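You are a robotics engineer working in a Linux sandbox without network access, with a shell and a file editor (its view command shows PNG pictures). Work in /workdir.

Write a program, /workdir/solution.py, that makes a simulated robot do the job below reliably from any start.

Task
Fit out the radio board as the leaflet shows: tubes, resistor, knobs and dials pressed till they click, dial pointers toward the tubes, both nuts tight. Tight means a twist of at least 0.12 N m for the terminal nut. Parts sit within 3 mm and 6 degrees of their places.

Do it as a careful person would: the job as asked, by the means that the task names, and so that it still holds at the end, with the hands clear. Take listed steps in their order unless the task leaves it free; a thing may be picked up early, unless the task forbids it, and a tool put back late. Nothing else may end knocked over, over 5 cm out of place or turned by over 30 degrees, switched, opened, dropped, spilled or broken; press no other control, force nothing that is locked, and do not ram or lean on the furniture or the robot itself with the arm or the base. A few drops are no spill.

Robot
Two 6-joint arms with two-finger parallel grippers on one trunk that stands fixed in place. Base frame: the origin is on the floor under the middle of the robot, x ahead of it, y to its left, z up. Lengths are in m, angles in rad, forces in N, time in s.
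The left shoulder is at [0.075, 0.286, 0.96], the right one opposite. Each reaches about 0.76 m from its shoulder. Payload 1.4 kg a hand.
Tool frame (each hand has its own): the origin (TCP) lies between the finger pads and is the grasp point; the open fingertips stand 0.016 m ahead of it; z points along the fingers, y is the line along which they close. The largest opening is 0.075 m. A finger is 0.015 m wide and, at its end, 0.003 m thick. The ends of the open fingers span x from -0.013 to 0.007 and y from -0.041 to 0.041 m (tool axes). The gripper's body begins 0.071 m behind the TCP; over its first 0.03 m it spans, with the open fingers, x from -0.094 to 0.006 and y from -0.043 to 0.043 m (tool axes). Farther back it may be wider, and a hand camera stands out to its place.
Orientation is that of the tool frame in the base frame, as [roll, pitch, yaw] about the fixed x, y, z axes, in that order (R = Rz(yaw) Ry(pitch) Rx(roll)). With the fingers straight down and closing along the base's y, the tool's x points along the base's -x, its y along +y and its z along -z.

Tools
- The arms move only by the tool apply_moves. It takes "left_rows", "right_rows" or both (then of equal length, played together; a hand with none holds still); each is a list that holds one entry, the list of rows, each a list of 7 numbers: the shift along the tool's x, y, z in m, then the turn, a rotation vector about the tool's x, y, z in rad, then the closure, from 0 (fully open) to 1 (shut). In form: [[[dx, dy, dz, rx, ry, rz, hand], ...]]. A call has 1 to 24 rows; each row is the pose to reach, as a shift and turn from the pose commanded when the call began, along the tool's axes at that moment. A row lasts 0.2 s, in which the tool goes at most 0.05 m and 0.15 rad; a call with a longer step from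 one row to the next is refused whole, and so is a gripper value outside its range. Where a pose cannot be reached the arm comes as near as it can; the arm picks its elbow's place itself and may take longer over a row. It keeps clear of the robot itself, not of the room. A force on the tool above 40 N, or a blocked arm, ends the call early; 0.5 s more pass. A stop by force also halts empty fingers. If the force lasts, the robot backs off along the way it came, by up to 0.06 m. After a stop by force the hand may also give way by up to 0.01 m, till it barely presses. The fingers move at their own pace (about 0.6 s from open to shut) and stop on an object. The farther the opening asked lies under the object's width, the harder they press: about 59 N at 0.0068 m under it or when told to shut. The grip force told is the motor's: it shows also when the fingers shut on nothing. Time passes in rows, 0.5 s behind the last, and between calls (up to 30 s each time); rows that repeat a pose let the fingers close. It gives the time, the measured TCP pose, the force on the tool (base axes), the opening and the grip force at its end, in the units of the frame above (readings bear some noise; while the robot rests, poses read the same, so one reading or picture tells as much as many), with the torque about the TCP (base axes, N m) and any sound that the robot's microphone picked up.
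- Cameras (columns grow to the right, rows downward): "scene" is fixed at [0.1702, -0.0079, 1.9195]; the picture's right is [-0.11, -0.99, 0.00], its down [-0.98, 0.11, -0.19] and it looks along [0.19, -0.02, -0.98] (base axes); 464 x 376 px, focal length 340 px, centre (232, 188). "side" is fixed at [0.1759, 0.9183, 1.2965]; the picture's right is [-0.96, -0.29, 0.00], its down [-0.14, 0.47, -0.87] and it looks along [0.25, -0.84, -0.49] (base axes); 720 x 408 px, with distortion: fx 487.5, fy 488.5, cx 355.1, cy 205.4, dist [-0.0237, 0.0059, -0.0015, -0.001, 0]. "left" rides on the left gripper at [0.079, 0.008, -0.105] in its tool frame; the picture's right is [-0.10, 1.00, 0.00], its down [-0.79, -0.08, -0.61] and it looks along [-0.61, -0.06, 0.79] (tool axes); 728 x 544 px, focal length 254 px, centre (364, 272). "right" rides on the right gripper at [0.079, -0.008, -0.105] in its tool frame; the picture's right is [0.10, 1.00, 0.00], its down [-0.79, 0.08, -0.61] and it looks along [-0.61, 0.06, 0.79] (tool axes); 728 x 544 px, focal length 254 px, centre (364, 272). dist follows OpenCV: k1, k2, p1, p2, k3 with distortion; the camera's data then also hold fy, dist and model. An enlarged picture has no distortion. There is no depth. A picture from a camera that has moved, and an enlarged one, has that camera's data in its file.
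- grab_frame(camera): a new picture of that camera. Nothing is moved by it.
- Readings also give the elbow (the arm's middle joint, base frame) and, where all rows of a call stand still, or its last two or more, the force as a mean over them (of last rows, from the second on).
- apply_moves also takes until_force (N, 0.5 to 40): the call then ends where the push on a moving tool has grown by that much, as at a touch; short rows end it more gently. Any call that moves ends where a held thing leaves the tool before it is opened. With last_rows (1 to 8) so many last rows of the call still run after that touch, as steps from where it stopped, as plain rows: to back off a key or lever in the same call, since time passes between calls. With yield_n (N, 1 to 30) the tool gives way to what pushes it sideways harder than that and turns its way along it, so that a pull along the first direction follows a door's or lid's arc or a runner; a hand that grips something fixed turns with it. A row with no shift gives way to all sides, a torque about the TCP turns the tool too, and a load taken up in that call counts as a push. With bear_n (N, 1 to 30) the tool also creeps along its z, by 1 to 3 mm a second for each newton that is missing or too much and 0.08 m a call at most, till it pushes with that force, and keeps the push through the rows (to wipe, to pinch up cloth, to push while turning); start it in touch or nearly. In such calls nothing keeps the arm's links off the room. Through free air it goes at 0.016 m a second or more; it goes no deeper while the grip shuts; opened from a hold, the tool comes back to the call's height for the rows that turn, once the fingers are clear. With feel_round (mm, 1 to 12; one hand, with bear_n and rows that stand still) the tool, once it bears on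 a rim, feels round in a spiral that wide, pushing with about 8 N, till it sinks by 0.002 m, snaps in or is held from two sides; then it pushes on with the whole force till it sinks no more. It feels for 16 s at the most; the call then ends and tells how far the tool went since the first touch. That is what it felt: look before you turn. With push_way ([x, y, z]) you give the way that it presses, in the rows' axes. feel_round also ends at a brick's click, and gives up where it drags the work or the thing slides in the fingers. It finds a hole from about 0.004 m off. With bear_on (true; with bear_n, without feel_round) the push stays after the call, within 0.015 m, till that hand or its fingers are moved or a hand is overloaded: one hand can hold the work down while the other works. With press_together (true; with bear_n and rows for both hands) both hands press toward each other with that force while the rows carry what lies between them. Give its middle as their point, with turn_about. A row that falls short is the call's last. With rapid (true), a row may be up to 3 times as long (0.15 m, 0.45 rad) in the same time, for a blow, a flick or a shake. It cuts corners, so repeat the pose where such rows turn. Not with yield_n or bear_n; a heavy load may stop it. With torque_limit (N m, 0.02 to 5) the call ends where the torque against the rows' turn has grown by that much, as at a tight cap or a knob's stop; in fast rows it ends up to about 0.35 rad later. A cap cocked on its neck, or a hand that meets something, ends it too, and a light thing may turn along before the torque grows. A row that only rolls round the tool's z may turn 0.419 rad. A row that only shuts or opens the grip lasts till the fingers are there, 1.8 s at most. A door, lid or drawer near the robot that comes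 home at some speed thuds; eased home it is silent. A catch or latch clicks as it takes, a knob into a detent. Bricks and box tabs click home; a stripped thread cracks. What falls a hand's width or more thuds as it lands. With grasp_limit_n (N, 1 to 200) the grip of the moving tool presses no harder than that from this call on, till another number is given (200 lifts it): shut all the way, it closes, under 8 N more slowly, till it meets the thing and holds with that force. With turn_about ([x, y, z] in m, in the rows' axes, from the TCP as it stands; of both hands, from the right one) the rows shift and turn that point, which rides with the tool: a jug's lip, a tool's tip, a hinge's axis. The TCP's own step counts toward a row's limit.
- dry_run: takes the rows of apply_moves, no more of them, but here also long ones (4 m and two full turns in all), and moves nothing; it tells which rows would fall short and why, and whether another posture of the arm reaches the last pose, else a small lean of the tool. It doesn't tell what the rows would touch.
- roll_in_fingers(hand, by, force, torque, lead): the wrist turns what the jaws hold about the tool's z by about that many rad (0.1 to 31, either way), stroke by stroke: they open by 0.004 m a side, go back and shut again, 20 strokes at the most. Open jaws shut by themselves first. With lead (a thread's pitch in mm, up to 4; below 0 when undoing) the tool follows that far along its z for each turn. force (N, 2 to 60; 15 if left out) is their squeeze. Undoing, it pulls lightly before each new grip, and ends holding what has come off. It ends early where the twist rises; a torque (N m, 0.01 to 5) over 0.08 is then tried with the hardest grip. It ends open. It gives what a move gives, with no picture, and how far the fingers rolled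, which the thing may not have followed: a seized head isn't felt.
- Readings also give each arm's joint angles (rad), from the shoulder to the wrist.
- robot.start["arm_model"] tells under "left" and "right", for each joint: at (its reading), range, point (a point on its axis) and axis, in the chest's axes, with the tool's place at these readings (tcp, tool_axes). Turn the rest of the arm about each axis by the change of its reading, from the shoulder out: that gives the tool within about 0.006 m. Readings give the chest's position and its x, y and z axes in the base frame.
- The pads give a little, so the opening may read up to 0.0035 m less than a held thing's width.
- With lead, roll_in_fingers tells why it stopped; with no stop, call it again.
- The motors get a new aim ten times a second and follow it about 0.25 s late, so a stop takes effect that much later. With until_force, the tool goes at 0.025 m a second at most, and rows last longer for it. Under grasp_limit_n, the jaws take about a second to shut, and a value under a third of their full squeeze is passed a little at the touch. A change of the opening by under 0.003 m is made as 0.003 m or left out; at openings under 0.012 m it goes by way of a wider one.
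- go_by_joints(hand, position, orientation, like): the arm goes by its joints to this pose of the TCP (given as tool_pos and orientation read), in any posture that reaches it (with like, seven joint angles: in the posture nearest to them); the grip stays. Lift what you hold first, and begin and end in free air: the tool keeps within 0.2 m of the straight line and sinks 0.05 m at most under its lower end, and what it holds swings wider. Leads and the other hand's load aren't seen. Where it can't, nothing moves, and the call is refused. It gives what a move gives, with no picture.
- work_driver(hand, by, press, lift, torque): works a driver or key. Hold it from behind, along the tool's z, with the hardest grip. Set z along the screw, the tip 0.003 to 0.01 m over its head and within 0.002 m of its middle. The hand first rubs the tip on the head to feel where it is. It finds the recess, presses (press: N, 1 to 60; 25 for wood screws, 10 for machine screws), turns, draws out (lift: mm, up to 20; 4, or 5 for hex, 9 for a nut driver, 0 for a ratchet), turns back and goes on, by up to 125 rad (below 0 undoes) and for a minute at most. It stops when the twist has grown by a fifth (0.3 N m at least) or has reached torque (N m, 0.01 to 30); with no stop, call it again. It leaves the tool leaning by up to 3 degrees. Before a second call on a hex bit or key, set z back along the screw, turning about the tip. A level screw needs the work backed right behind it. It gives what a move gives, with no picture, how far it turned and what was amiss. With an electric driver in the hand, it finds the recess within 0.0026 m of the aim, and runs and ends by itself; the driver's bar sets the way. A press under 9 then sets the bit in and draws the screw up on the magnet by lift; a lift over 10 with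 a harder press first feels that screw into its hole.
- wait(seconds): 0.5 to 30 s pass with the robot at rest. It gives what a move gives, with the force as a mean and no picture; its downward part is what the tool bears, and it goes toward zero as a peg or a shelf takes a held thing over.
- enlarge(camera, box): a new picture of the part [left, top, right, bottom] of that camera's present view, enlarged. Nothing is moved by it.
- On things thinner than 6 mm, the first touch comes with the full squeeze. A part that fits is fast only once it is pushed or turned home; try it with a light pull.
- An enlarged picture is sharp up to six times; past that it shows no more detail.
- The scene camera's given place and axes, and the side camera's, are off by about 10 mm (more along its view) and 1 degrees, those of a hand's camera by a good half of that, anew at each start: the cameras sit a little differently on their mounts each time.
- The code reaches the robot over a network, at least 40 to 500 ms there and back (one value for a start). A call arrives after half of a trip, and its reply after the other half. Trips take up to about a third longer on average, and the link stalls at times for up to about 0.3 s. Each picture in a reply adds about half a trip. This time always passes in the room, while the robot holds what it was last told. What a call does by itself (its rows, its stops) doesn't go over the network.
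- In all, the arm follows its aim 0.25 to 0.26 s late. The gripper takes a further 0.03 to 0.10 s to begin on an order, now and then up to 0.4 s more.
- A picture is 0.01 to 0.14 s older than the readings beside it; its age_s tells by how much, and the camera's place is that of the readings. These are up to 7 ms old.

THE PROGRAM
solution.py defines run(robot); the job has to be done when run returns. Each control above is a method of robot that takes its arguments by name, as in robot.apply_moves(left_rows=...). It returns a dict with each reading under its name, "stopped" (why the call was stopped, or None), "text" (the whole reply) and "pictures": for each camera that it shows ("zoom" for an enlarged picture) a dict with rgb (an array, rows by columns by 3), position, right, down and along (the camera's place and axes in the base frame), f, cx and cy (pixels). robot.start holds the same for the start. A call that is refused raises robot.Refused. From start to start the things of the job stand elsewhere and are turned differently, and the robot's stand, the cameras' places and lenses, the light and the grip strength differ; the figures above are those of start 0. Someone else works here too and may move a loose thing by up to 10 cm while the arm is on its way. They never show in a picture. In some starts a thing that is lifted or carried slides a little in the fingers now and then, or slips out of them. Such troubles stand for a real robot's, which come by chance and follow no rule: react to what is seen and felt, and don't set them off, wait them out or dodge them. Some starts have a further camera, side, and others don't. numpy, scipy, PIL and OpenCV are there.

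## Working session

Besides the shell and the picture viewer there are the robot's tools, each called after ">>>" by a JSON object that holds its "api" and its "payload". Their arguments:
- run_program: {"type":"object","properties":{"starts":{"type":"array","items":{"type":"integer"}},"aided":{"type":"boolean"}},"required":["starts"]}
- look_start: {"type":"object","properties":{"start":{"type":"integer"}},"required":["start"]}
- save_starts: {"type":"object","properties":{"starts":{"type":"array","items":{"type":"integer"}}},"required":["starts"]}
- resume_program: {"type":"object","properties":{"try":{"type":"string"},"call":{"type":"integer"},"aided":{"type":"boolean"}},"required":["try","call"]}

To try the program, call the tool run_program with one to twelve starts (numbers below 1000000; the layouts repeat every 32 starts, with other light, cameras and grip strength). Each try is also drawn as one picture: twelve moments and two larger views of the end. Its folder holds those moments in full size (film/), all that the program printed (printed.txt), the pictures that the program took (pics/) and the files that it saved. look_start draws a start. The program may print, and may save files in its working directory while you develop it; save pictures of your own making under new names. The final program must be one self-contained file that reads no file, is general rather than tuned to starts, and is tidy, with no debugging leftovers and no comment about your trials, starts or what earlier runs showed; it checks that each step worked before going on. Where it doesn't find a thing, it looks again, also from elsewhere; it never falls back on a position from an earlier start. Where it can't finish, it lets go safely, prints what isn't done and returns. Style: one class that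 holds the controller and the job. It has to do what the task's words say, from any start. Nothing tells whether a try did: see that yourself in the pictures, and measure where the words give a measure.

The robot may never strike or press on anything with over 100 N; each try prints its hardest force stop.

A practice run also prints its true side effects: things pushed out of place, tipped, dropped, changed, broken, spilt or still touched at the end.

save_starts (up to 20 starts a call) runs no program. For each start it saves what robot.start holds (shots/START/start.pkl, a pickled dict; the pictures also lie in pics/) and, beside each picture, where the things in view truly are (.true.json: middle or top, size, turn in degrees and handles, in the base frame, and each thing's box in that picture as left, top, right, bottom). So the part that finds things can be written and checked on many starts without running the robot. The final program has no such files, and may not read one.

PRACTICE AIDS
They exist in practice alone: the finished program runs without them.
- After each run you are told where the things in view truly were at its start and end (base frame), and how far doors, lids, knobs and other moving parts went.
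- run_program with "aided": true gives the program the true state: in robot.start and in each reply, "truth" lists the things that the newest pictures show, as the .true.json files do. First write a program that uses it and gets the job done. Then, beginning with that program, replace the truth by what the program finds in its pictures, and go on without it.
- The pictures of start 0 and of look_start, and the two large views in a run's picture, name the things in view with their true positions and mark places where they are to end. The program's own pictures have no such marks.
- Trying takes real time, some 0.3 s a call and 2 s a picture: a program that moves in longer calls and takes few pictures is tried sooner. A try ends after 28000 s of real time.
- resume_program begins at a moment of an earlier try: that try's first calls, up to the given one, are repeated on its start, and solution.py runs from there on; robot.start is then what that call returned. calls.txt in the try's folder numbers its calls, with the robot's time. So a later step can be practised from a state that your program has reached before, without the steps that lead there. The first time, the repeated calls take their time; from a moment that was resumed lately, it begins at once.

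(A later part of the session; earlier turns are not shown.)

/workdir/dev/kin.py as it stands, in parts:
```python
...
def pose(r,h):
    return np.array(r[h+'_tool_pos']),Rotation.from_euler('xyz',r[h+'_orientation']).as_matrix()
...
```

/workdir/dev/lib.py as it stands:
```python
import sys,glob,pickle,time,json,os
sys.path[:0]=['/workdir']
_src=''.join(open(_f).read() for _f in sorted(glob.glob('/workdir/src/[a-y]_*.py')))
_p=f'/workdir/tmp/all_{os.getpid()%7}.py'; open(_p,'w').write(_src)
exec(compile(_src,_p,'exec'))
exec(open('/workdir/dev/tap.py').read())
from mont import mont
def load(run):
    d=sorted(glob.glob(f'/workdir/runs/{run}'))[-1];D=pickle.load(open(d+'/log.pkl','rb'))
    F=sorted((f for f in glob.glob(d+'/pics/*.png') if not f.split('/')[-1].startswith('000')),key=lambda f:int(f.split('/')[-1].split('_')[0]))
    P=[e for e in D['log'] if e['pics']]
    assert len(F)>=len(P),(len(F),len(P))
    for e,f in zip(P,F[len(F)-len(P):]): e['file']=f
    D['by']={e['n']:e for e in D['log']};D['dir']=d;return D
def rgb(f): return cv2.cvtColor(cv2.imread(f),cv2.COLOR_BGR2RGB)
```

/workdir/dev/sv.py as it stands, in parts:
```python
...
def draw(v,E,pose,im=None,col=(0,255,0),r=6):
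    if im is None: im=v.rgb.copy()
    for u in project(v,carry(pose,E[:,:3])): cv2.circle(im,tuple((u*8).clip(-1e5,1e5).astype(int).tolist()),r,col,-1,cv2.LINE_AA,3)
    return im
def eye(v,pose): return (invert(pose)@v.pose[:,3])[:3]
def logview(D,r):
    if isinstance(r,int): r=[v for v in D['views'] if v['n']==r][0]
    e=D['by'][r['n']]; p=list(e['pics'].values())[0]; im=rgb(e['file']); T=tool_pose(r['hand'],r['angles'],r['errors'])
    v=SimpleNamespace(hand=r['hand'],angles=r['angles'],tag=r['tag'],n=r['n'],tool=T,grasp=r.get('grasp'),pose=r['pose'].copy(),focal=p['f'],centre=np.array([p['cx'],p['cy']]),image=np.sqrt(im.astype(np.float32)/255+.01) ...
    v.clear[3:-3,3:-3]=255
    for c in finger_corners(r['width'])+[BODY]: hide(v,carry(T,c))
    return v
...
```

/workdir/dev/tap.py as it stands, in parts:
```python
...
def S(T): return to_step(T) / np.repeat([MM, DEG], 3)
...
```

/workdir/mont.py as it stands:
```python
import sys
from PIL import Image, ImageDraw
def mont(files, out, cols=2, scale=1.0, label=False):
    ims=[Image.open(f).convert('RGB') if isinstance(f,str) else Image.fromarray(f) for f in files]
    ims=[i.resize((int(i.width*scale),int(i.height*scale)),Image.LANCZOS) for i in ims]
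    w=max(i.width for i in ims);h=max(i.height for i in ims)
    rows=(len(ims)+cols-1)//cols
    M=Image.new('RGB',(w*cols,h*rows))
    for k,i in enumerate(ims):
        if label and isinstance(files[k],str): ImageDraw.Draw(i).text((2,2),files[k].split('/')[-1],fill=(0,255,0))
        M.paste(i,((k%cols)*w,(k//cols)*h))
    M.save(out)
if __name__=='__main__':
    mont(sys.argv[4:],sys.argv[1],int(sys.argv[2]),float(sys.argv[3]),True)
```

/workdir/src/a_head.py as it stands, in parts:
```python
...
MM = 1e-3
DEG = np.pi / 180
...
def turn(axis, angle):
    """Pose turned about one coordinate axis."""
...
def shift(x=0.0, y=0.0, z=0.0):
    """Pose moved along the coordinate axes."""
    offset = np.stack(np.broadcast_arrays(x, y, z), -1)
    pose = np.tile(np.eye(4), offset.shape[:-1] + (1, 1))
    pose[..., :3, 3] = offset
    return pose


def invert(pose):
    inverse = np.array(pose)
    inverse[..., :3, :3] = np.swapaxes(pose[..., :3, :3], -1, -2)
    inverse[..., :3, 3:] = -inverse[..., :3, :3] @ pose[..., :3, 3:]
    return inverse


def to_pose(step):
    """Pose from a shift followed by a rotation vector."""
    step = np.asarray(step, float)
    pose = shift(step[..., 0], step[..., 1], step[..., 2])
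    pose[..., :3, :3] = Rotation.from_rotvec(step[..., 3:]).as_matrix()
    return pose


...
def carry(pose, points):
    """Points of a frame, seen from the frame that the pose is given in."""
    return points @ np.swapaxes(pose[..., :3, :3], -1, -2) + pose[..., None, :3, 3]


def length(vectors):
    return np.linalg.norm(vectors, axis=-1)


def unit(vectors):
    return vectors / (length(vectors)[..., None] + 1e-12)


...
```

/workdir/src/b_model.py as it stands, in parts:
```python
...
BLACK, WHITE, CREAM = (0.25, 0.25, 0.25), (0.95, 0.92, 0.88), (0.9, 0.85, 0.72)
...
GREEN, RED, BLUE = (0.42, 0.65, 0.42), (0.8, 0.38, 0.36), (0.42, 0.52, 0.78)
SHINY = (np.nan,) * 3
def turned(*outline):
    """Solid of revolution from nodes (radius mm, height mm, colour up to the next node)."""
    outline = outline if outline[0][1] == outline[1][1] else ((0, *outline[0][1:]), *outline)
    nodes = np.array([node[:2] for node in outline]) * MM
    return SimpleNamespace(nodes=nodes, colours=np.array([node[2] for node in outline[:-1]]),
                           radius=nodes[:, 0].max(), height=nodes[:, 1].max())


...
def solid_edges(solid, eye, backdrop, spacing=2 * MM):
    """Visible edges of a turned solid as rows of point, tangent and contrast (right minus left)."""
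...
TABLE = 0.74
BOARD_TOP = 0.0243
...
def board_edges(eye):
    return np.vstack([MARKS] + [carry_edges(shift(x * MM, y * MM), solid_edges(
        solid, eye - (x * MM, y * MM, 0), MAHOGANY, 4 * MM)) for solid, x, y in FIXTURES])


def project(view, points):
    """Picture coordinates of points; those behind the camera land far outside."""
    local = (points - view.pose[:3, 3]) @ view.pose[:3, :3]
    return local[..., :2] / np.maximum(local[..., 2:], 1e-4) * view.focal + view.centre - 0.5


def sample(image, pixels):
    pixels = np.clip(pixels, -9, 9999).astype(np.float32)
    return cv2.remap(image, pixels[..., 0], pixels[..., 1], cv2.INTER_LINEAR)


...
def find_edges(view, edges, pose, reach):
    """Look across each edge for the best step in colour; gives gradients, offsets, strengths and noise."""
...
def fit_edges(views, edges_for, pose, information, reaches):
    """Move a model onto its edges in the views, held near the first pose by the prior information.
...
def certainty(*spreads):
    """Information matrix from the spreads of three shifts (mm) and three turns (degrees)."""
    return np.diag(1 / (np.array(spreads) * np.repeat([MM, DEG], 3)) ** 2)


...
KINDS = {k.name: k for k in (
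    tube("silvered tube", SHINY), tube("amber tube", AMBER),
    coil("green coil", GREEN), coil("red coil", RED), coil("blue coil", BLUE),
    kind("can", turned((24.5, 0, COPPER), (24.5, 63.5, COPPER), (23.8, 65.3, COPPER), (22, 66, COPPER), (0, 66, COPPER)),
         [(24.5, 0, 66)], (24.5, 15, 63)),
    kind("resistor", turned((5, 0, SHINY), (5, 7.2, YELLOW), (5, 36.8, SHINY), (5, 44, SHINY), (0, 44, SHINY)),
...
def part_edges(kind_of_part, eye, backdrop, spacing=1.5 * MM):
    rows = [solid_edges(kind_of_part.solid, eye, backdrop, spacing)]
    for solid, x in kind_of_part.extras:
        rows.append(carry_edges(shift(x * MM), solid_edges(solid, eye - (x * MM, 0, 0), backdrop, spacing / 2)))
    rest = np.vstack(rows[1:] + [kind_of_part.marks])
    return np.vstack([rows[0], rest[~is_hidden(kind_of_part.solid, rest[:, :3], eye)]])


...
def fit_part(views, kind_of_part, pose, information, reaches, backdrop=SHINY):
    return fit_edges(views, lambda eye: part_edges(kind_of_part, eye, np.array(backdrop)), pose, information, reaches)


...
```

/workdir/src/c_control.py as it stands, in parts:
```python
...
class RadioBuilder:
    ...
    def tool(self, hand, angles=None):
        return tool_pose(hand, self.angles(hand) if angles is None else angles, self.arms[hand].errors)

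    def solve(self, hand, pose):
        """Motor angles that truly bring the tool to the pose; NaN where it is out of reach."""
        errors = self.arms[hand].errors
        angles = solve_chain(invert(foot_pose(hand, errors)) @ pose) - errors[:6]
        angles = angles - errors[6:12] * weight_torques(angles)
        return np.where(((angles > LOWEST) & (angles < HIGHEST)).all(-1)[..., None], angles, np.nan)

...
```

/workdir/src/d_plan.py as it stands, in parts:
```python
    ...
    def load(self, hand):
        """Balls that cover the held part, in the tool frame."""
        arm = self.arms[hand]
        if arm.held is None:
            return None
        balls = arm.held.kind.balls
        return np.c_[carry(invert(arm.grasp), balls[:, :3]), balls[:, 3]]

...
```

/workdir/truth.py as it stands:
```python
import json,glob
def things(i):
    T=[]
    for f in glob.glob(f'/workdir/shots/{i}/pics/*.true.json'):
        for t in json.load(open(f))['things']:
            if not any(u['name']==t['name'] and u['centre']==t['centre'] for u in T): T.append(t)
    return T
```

View /workdir/tmp/m.png

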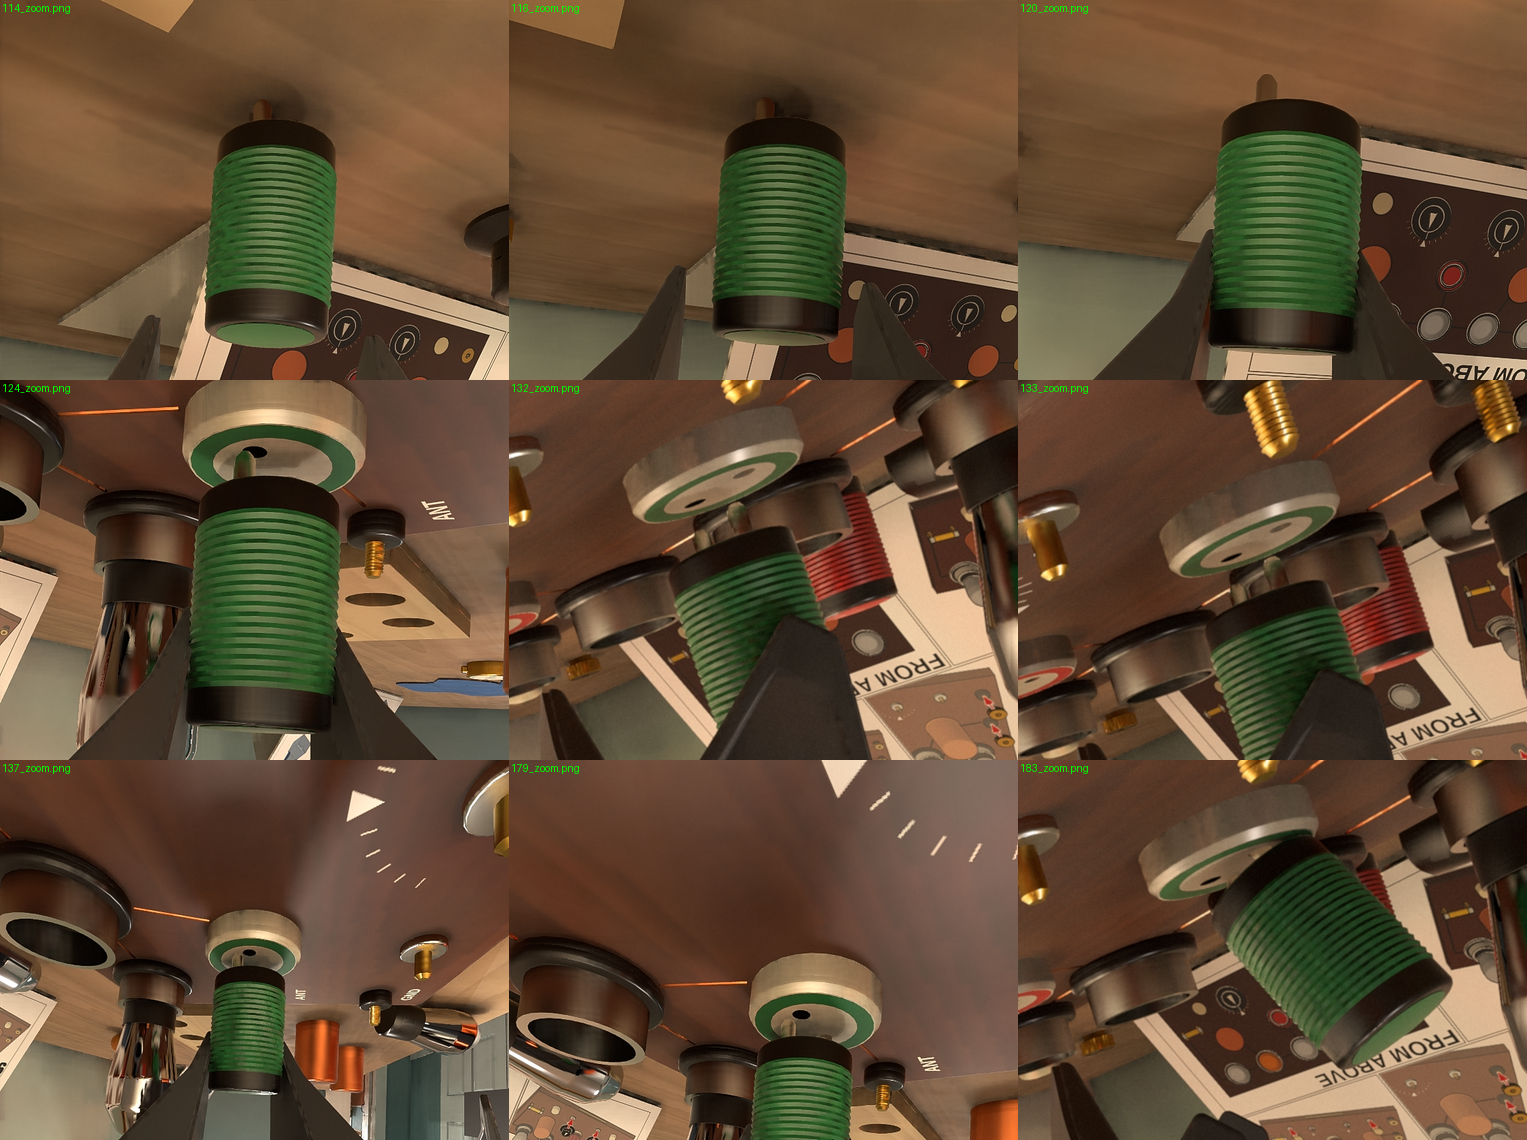

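```bash
cd /workdir; P=runs/019_start0/pics; python - <<'E'
from PIL import Image
P='runs/019_start0/pics/'
L=[('120',(260,70,480,235)),('124',(240,0,560,240)),('133',(180,90,520,345)),('132',(150,20,490,275)),('148',(250,230,490,410)),('154',(250,230,490,410))]
import numpy as np
from mont import mont
ims=[np.array(Image.open(P+n+'_zoom.png').convert('RGB').crop(b).resize((660,495),Image.LANCZOS)) for n,b in L]
ims=[((i/255.)**.7*255).astype('uint8') for i in ims]
mont(ims,'tmp/m.png',2)
from truth import things
for t in things(0):
    print(t)
E
```

```text
{'name': 'radio board', 'centre': [0.435, -0.05, 0.762], 'size': [0.38, 0.2, 0.044], 'yaw': -90.0, 'tilt': 0, 'foot_top_z': [0.74, 0.784], 'box': [296, 161, 424, 257]}
{'name': 'green coil', 'centre': [0.608, -0.25, 0.768], 'size': [0.03, 0.03, 0.056], 'yaw': -116.0, 'tilt': 0, 'foot_top_z': [0.74, 0.796], 'box': [322, 144, 333, 166]}
{'name': 'red coil', 'centre': [0.596, -0.031, 0.768], 'size': [0.03, 0.03, 0.056], 'yaw': 5.0, 'tilt': 0, 'foot_top_z': [0.74, 0.796], 'box': [294, 178, 307, 201]}
{'name': 'blue coil', 'centre': [0.399, -0.43, 0.768], 'size': [0.03, 0.03, 0.056], 'yaw': -20.0, 'tilt': 0, 'foot_top_z': [0.74, 0.796], 'box': [409, 138, 419, 152]}
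{'name': 'copper shield can', 'centre': [0.334, 0.409, 0.773], 'size': [0.049, 0.049, 0.066], 'yaw': -88.0, 'tilt': 0, 'foot_top_z': [0.74, 0.806], 'box': [332, 313, 364, 368]}
{'name': 'copper shield can', 'centre': [0.39, 0.277, 0.773], 'size': [0.049, 0.049, 0.066], 'yaw': -152.0, 'tilt': 0, 'foot_top_z': [0.74, 0.806], 'box': [327, 259, 355, 305]}
{'name': 'silvered amplifier tube', 'centre': [0.594, 0.052, 0.758], 'size': [0.038, 0.038, 0.09], 'yaw': -160.0, 'tilt': 86, 'foot_top_z': [0.732, 0.784], 'box': [274, 198, 301, 224]}
{'name': 'silvered amplifier tube', 'centre': [0.3, 0.214, 0.758], 'size': [0.038, 0.038, 0.09], 'yaw': -92.0, 'tilt': 86, 'foot_top_z': [0.732, 0.784], 'box': [375, 262, 421, 292]}
{'name': 'silvered amplifier tube', 'centre': [0.46, 0.475, 0.758], 'size': [0.038, 0.038, 0.09], 'yaw': 54.0, 'tilt': 86, 'foot_top_z': [0.732, 0.784], 'box': [238, 333, 267, 392]}
{'name': 'amber detector tube', 'centre': [0.666, 0.358, 0.758], 'size': [0.038, 0.038, 0.09], 'yaw': 30.0, 'tilt': 86, 'foot_top_z': [0.732, 0.784], 'box': [160, 265, 196, 309]}
{'name': 'silvered amplifier tube', 'centre': [0.262, 0.037, 0.758], 'size': [0.038, 0.038, 0.09], 'yaw': -97.0, 'tilt': 86, 'foot_top_z': [0.732, 0.784], 'box': [414, 219, 454, 245]}
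{'name': 'tuning dial', 'centre': [0.605, -0.143, 0.752], 'size': [0.048, 0.048, 0.024], 'yaw': 125.0, 'tilt': 0, 'foot_top_z': [0.74, 0.764], 'box': [307, 171, 324, 185]}
{'name': 'tuning dial', 'centre': [0.413, -0.508, 0.752], 'size': [0.048, 0.048, 0.024], 'yaw': 104.0, 'tilt': 0, 'foot_top_z': [0.74, 0.764]}
{'name': 'rheostat knob', 'centre': [0.67, -0.329, 0.75], 'size': [0.025, 0.025, 0.02], 'yaw': -115.0, 'tilt': 0, 'foot_top_z': [0.74, 0.759], 'box': [312, 145, 322, 153]}
{'name': 'rheostat knob', 'centre': [0.29, -0.475, 0.75], 'size': [0.025, 0.025, 0.02], 'yaw': -32.0, 'tilt': 0, 'foot_top_z': [0.74, 0.759], 'box': [448, 142, 456, 151]}
{'name': 'terminal nut', 'centre': [0.725, -0.327, 0.746], 'size': [0.023, 0.023, 0.013], 'yaw': -146.0, 'tilt': 0, 'foot_top_z': [0.74, 0.753], 'box': [296, 145, 303, 151]}
```

View /workdir/tmp/m.png

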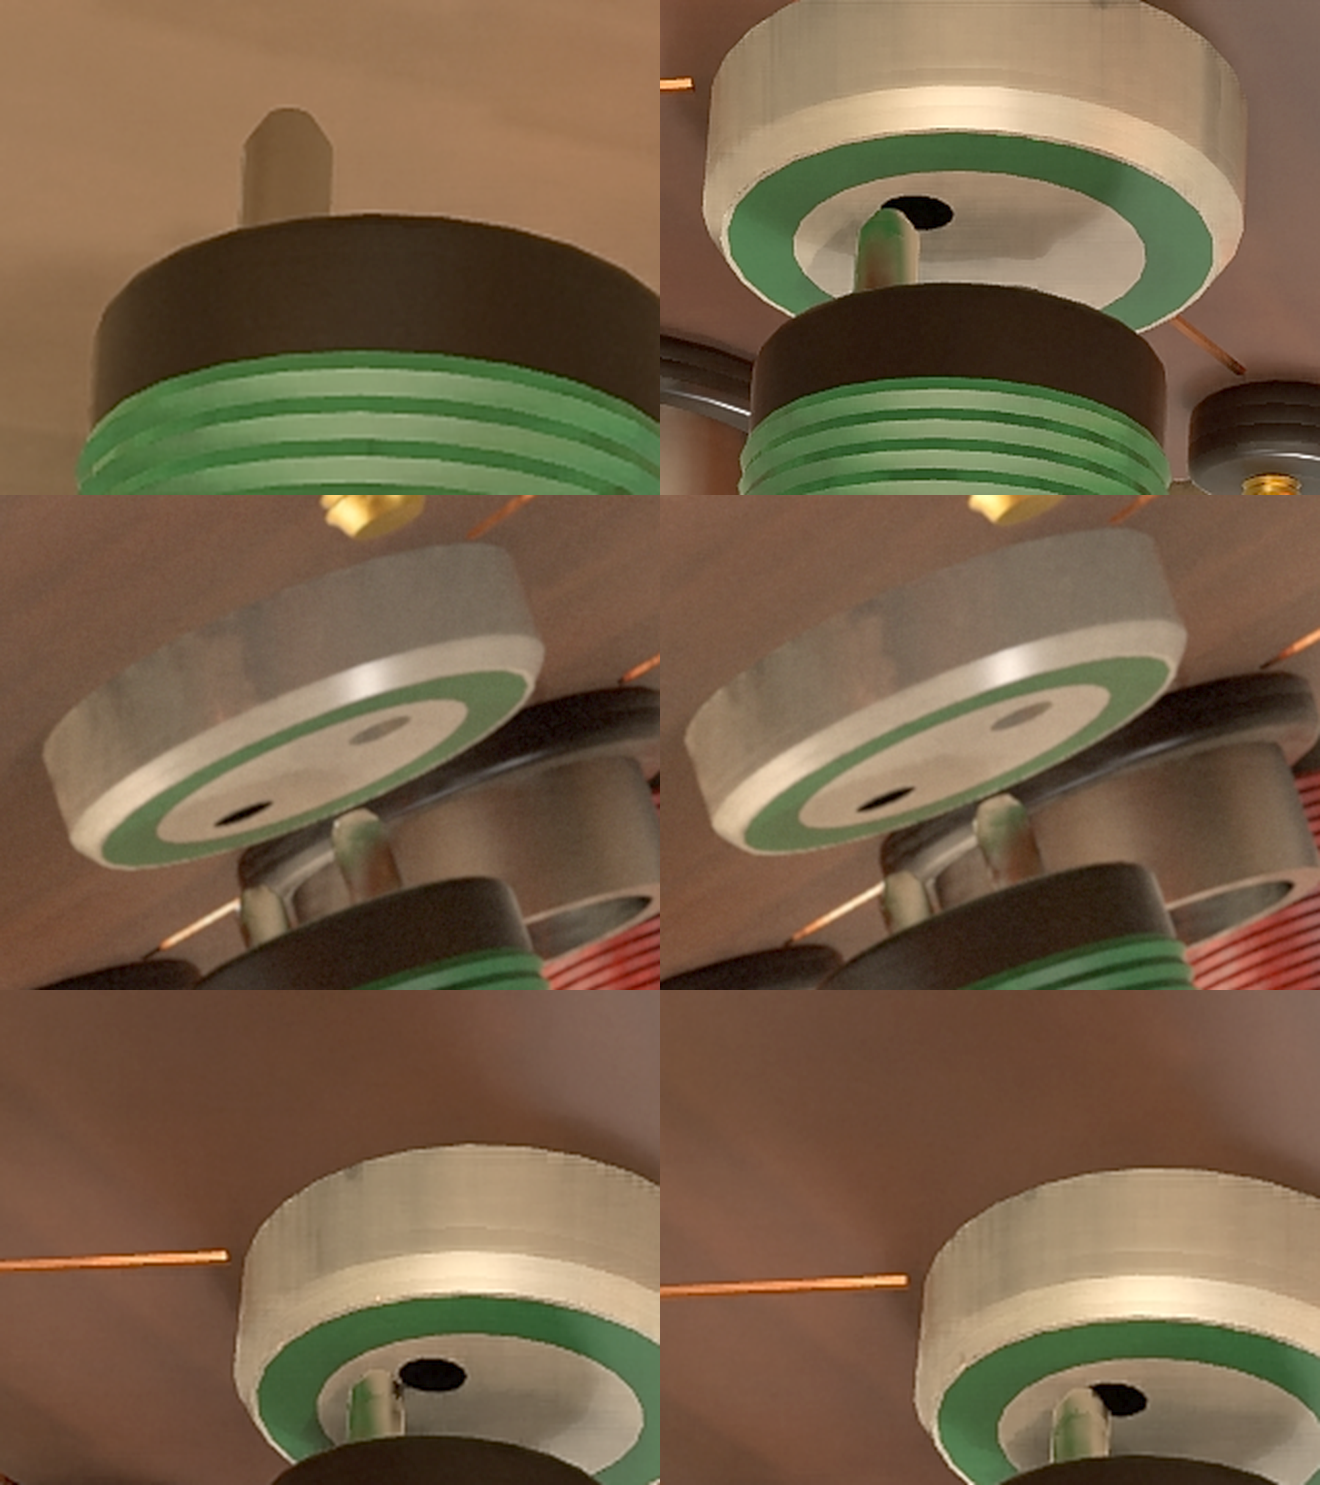

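```bash
cd /workdir; cat > tmp/q.py <<'E'
exec(open('dev/sv.py').read())
D=load('019_start0')
x,y,yaw=D['board'][-1]; B=shift(x,y,TABLE+BOARD_TOP)@turn(Z,yaw)
K=KINDS['green coil']; ims=[]
for n in (95,98,106,120,125):
    v=logview(D,n)
    g=[r for r in D['views'] if r['n']==99][0]['grasp']
    if v.hand=='right':
        P=v.tool@invert(g)
    else:
        P=B@shift(-.105,0,.0167)
    f=fit_edges([v],board_edges,B,certainty(3,3,2,.4,.4,.5),(4,3,2,1.5,1,.7,.5))
    if v.hand=='left': P=f.pose@shift(-.105,0,.0167)@turn(Z,np.pi)
    fp=fit_part([v],K,P,certainty(2,2,2,3,3,.01),(3,2,1.5,1,.7,.5))
    print(n,S(invert(P)@fp.pose),fp.share,'in board',S(invert(f.pose@shift(-.105))@fp.pose),'eye',eye(v,fp.pose)*1e3)
    im=draw(v,part_edges(K,eye(v,fp.pose),np.array(SHINY)),fp.pose,col=(255,0,255),r=8)
    if n!=95: im=draw(v,board_edges(eye(v,f.pose)),f.pose,im,r=8)
    ims.append(im)
mont(ims[:4],'tmp/m.png',2)
E
python tmp/q.py
```

```text
95 [ 0.7   0.43 -0.54 -0.66 -3.5  -0.01] 0.5447129944485705 in board [304.56 173.63   5.25  -2.75  -2.71 -40.04] eye [110.77 -61.86  54.57]
98 [ 0.01 -0.34  0.03 -1.04  0.28 -0.  ] 0.5060301498353597 in board [ 2.52 -2.42 13.44 -0.68  2.29 -0.2 ] eye [107.59 -61.55  60.79]
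106 [ 0.84  1.48  0.61  2.09 -2.75  0.  ] 0.34077157392406976 in board [  -0.84   -1.48   17.31   -4.32   -3.29 -179.92] eye [172.55 215.38  39.55]
120 [ 4.53 -2.1   2.71  0.79  0.1   0.  ] 0.8173564621824085 in board [ 3.75  0.9  13.08  0.84  0.01 -0.38] eye [103.27 -57.87  59.67]
125 [ 4.49 -1.86  2.62  1.09 -0.14 -0.  ] 0.7772775635661034 in board [ 3.72 -1.09 12.96  1.09 -0.33 -0.48] eye [103.56 -57.79  59.63]
```

View /workdir/tmp/m.png

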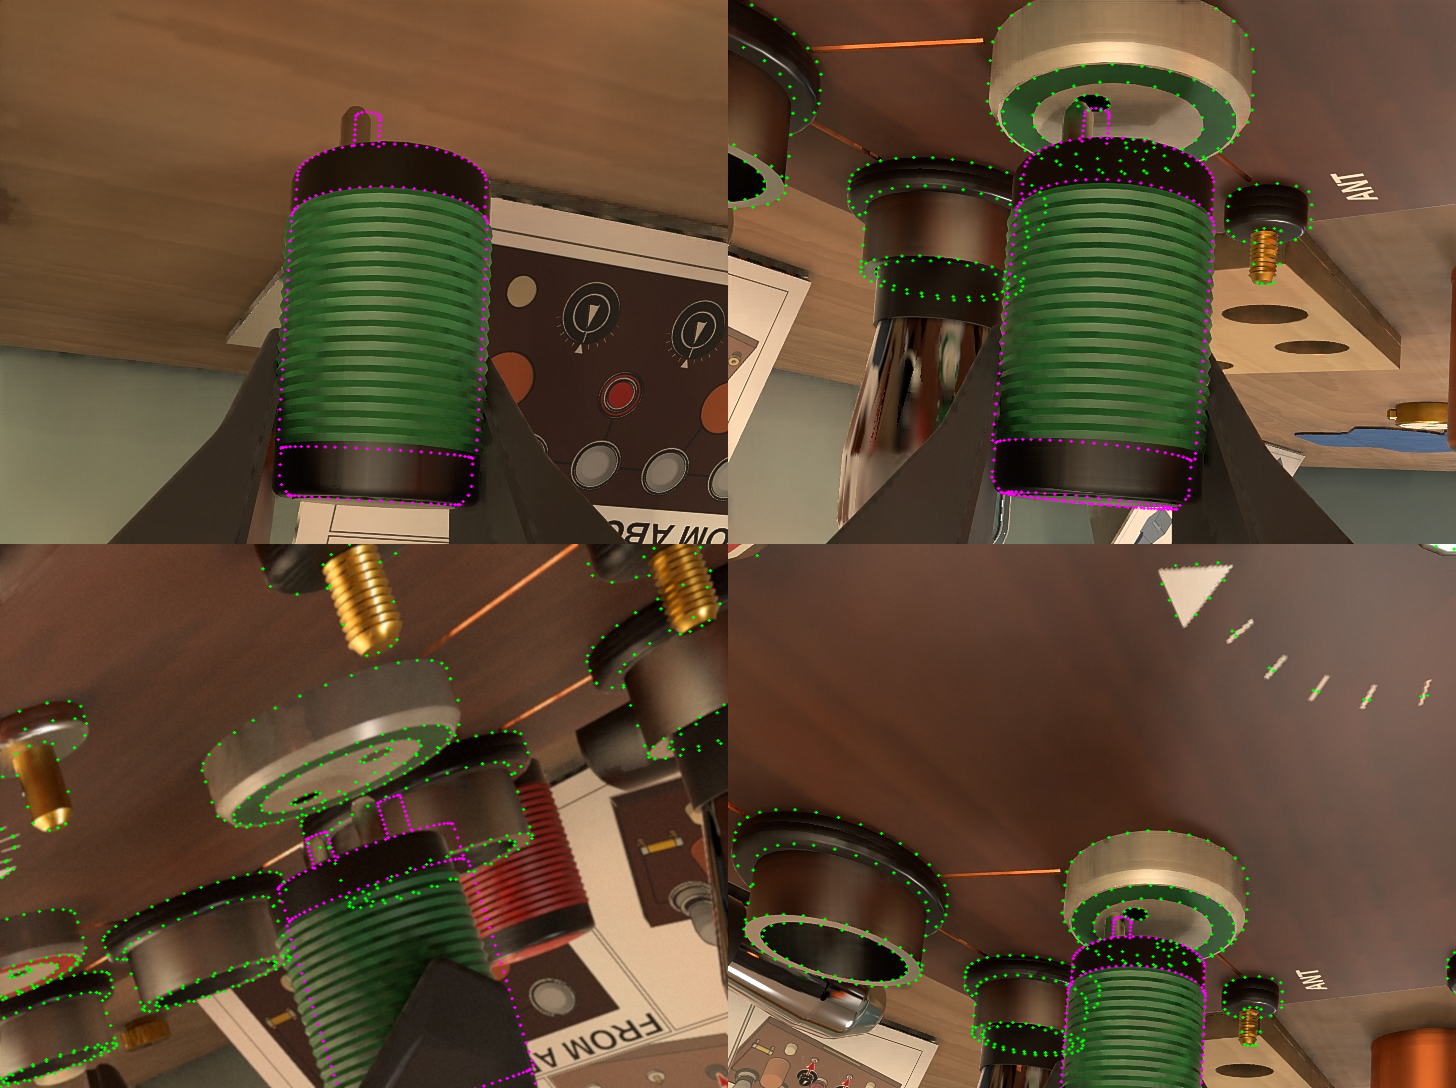

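```bash
cd /workdir; cat dev/refine.py; cat > tmp/q.py <<'E'
exec(open('dev/sv.py').read())
D=load('019_start0')
K=KINDS['green coil']; ims=[]
g=[r for r in D['views'] if r['n']==99][0]['grasp']
for n in (95,98):
    v=logview(D,n); v.clear[3:-3,3:-3]=255
    P=v.tool@invert(g)@shift(.0045,-.002,.0027)
    for d in (-4,0,4):
        Q=P@shift(*unit(eye(v,P))*d*MM)
        fp=fit_part([v],K,Q,certainty(5,5,5,5,5,.01),(2,1.5,1,.7,.5,.4))
        print(n,d,S(invert(P)@fp.pose),round(fp.share,2),length(eye(v,fp.pose)))
    im=draw(v,part_edges(K,eye(v,fp.pose),np.array(SHINY)),fp.pose,col=(255,0,255),r=6)
    ims.append(cv2.resize(((im[80:530,230:530]/255.)**.6*255).astype('uint8'),None,fx=2.2,fy=2.2))
mont(ims[:4],'tmp/m.png',2)
E
python tmp/q.py
```

```text
exec(open('/workdir/dev/sv.py').read())
def found_points(v,E,pose,reach):
    """per-edge result, aligned with E"""
    mid=project(v,carry(pose,E[:,:3])); ok=sample(v.clear,mid[None])[0]==255
    F=find_edges(v,E,pose,reach*MM); return E[ok],F
def node_offsets(solid,items,reach=.8,backdrop=SHINY):
    """least squares node corrections from (view,pose) items"""
    N=solid.nodes; A=[];b=[];w=[]
    for v,pose in items:
        E,F=found_points(v,solid_edges(solid,eye(v,pose),np.array(backdrop),.7*MM),pose,reach)
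        for e,f in zip(E,F):
            rz=np.array([np.hypot(*e[:2]),e[2]]); d=N[1:]-N[:-1]; t=np.clip(((rz-N[:-1])*d).sum(1)/(d*d).sum(1),0,1); k=length(N[:-1]+t[:,None]*d-rz).argmin()
            g=np.array([f[:2]@unit(e[:2]),f[2]]); row=np.zeros(N.shape); row[k]=g*(1-t[k]); row[k+1]=g*t[k]
            A.append(row.ravel()); b.append(f[6]); w.append(f[7])
    A,b,w=map(np.array,(A,b,w)); x=np.zeros(A.shape[1])
    for _ in range(6):
        W=w/(1+((b-A@x)/(.2*MM))**2)**2; H=A.T@(A*W[:,None]); x=np.linalg.solve(H+np.eye(len(x))*1.,A.T@(W*b))
    return np.c_[N/MM,x.reshape(-1,2)/MM,np.diag(H).reshape(-1,2)]
95 -4 [-3.66  2.36 -3.08 -0.33 -3.13 -0.01] 0.5 0.1378980358170605
95 0 [ 0.98 -0.36  1.18  2.03  1.82  0.  ] 0.47 0.13118807172787258
95 4 [ 5.59 -1.43  3.09  3.75 -0.02  0.04] 0.41 0.12628105851800794
98 -4 [-4.88  1.92 -2.75 -0.33  0.59 -0.  ] 0.5 0.13851371062943527
98 0 [ 0.36  0.08  0.02  1.07 -0.48  0.  ] 0.44 0.13237948513934072
98 4 [ 1.58 -0.8   1.74  2.11  2.66 -0.  ] 0.35 0.13028022993276064
```

View /workdir/tmp/m.png

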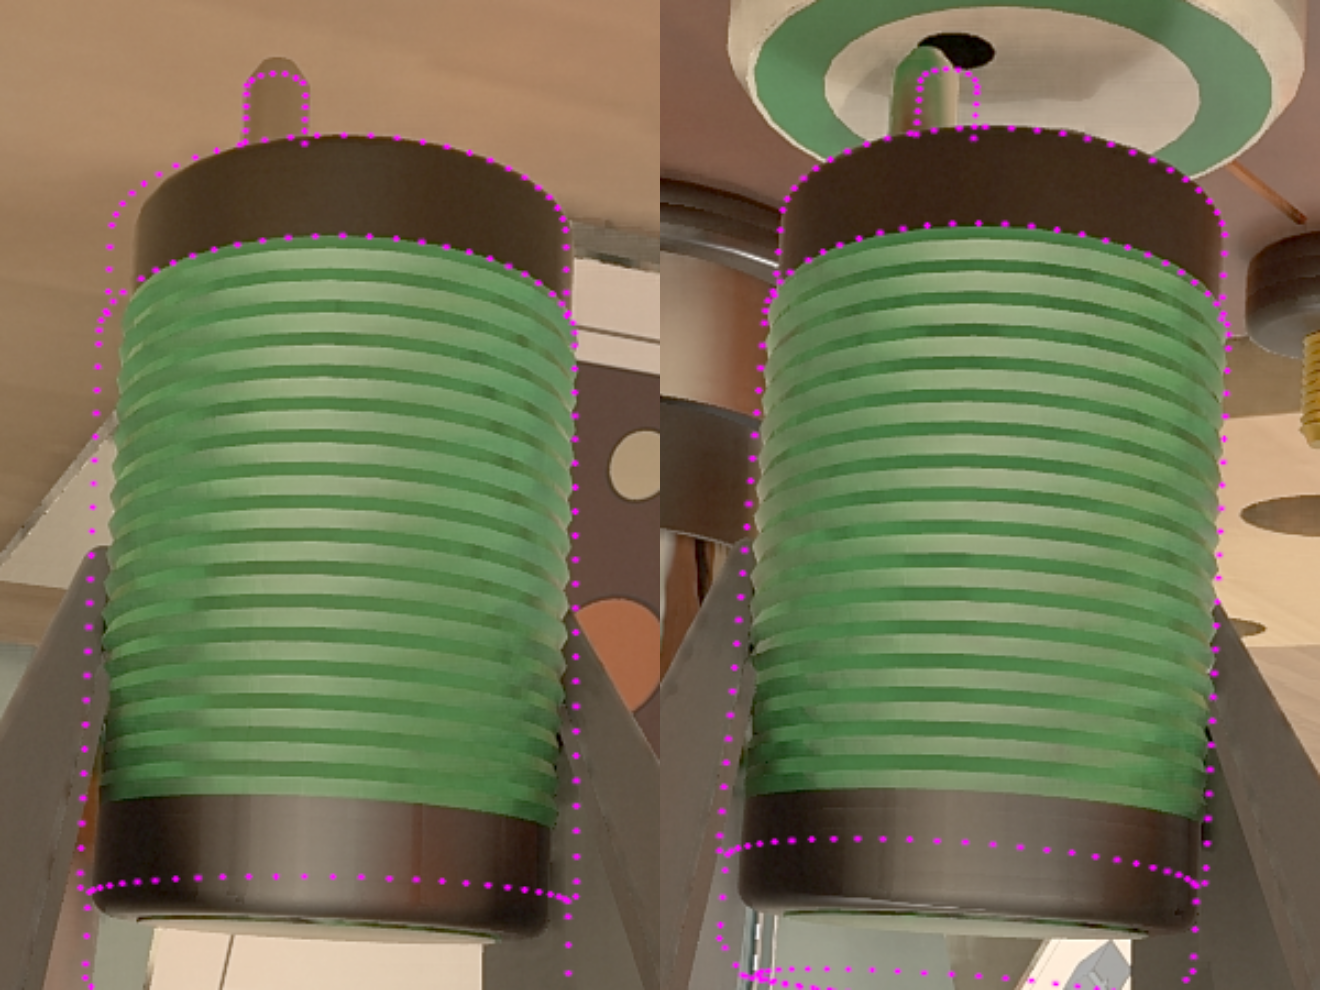

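```bash
cd /workdir; cat > dev/refine.py <<'E'
exec(open('/workdir/dev/sv.py').read())
import copy
def found_points(v,E,pose,reach):
    mid=project(v,carry(pose,E[:,:3])); ok=sample(v.clear,mid[None])[0]==255
    F=find_edges(v,E,pose,reach*MM); return E[ok],F
def bundle(solid,items,reaches=(1.5,1,.7,.5,.4,.3),backdrop=SHINY,fixed=(),sig=1.,pose_sig=(5,5,5,5,5,.01)):
    """items: list of [views, pose]; refines nodes and poses jointly"""
    solid=copy.deepcopy(solid); N0=solid.nodes.copy(); n=N0.size; poses=[p for _,p in items]
    for reach in reaches:
        N=solid.nodes; A=[];b=[];w=[]
        for j,(views,_) in enumerate(items):
          for v in views:
            E,F=found_points(v,solid_edges(solid,eye(v,poses[j]),np.array(backdrop),.7*MM),poses[j],reach)
            for e,f in zip(E,F):
                rz=np.array([np.hypot(*e[:2]),e[2]]); d=N[1:]-N[:-1]; t=np.clip(((rz-N[:-1])*d).sum(1)/((d*d).sum(1)+1e-15),0,1); k=length(N[:-1]+t[:,None]*d-rz).argmin()
                g=np.array([f[:2]@unit(e[:2]),f[2]]); row=np.zeros(N.shape); row[k]=g*(1-t[k]); row[k+1]=g*t[k]
                pr=np.zeros(6*len(items)); pr[6*j:6*j+6]=f[:6]
                A.append(np.r_[row.ravel(),pr]); b.append(f[6]); w.append(f[7])
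        A,b,w=map(np.array,(A,b,w)); x=np.zeros(A.shape[1])
        s=np.full(N0.shape,sig*MM); s[N0[:,0]==0,0]=1e-8
        for k,c in fixed: s[k,c]=1e-8
        Pn=np.r_[1/s.ravel()**2,np.tile(np.diag(certainty(*pose_sig)),len(items))]; m=np.r_[(N-N0).ravel(),np.zeros(6*len(items))]
        for sh in (.8,.5,.4,.3,.3):
            W=w/(1+((b-A@x)/max(sh*reach*MM,.12*MM))**2)**2/(.4*MM)**2; H=A.T@(A*W[:,None]); x=np.linalg.solve(H+np.diag(Pn),A.T@(W*b)-Pn*m)
        solid.nodes=N+x[:n].reshape(-1,2); poses=[p@to_pose(x[n+6*j:n+6*j+6]) for j,p in enumerate(poses)]
    sd=np.sqrt(np.diag(np.linalg.inv(H+np.diag(Pn))))[:n].reshape(-1,2)
    print(np.c_[N0/MM,solid.nodes/MM,sd/MM], 'inl',(w*(abs(b-A@x)<.15*MM)).mean())
    return solid,poses
def crop(v,E,pose,size=640,gamma=.6,pad=25):
    u=project(v,carry(pose,E[:,:3])); c=(u.min(0)+u.max(0))/2; s=np.ptp(u,axis=0).max()+2*pad; k=size/s
    M=np.array([[k,0,size/2-k*c[0]],[0,k,size/2-k*c[1]]]); im=cv2.warpAffine(((v.rgb/255.)**gamma*255).astype('uint8'),M,(size,size),flags=cv2.INTER_CUBIC)
    for p in u@M[:,:2].T+M[:,2]: cv2.circle(im,tuple((p*8).astype(int).tolist()),7,(255,0,255),-1,cv2.LINE_AA,3)
    return im
E
cat > tmp/q.py <<'E'
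exec(open('dev/refine.py').read())
D=load('019_start0')
c=GREEN
so=turned((14.3, 10, BLACK), (14.3, 16, c), (14.7, 16.5, c), (14.7, 49.5, c),(14.3, 50, BLACK), (14.3, 54.5, BLACK), (12.8, 56, BLACK), (11.5, 56, c), (0, 56, c))
g=[r for r in D['views'] if r['n']==99][0]['grasp']
items=[]
for n in (95,98):
    v=logview(D,n); v.clear[3:-3,3:-3]=255
    items.append([[v],v.tool@invert(g)@shift(.0045,-.002,-.0003)])
for n in (89,91):
    v=logview(D,n); items.append([[v],shift(.608,-.25,TABLE)@turn(Z,-116*DEG)])
K=copy.copy(KINDS['green coil']); K.solid=so; K.extras=[]
for it in items:
    f=fit_part(it[0],K,it[1],certainty(5,5,5,2,2,.01),(4,3,2,1.5,1,.7)); print(S(invert(it[1])@f.pose),f.share); it[1]=f.pose
s,P=bundle(so,items,fixed=[(7,1),(9,1),(8,1),(1,0)])
print([S(p)[:3] for p in P[2:]])
PIN2=turned((1,0,SHINY),(2,1.8,SHINY),(2,10,SHINY)); K.solid=s; K.extras=[(PIN2,8),(PIN2,-8)]
mont([crop(it[0][0],part_edges(K,eye(it[0][0],p@turn(Z,a)),np.array(SHINY)),p@turn(Z,a)) for it,p,a in zip(items,P,(.23,.23,0,0))],'tmp/m.png',2)
E
python tmp/q.py
```

```text
[ 2.52 -1.17  0.22 -0.27 -2.84 -0.  ] 0.621852211284009
[ 2.04 -0.72  0.71  1.08 -0.7   0.  ] 0.6714556686648607
[ 3.94 -4.23  4.08  1.84  2.15 -0.  ] 0.7418940523733524
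[ 1.26 -5.63  1.01 -2.63 -3.28  0.  ] 0.48012583945679194
[[ 0.   10.    0.   10.    0.    1.  ]
 [14.3  10.   14.3   9.68  0.    0.29]
 [14.3  16.   14.52 15.78  0.13  0.2 ]
 [14.7  16.5  14.97 16.65  0.09  0.37]
 [14.7  49.5  14.85 48.93  0.1   0.08]
 [14.3  50.   14.52 48.95  0.13  0.09]
 [14.3  54.5  14.64 54.87  0.14  0.17]
 [12.8  56.   11.92 56.    0.32  0.  ]
 [11.5  56.   11.55 56.    0.13  0.  ]
 [ 0.   56.    0.   56.    0.    0.  ]] inl 0.663844580444144
[array([ 602.08, -252.01,  743.98]), array([ 602.78, -248.63,  740.92])]
```

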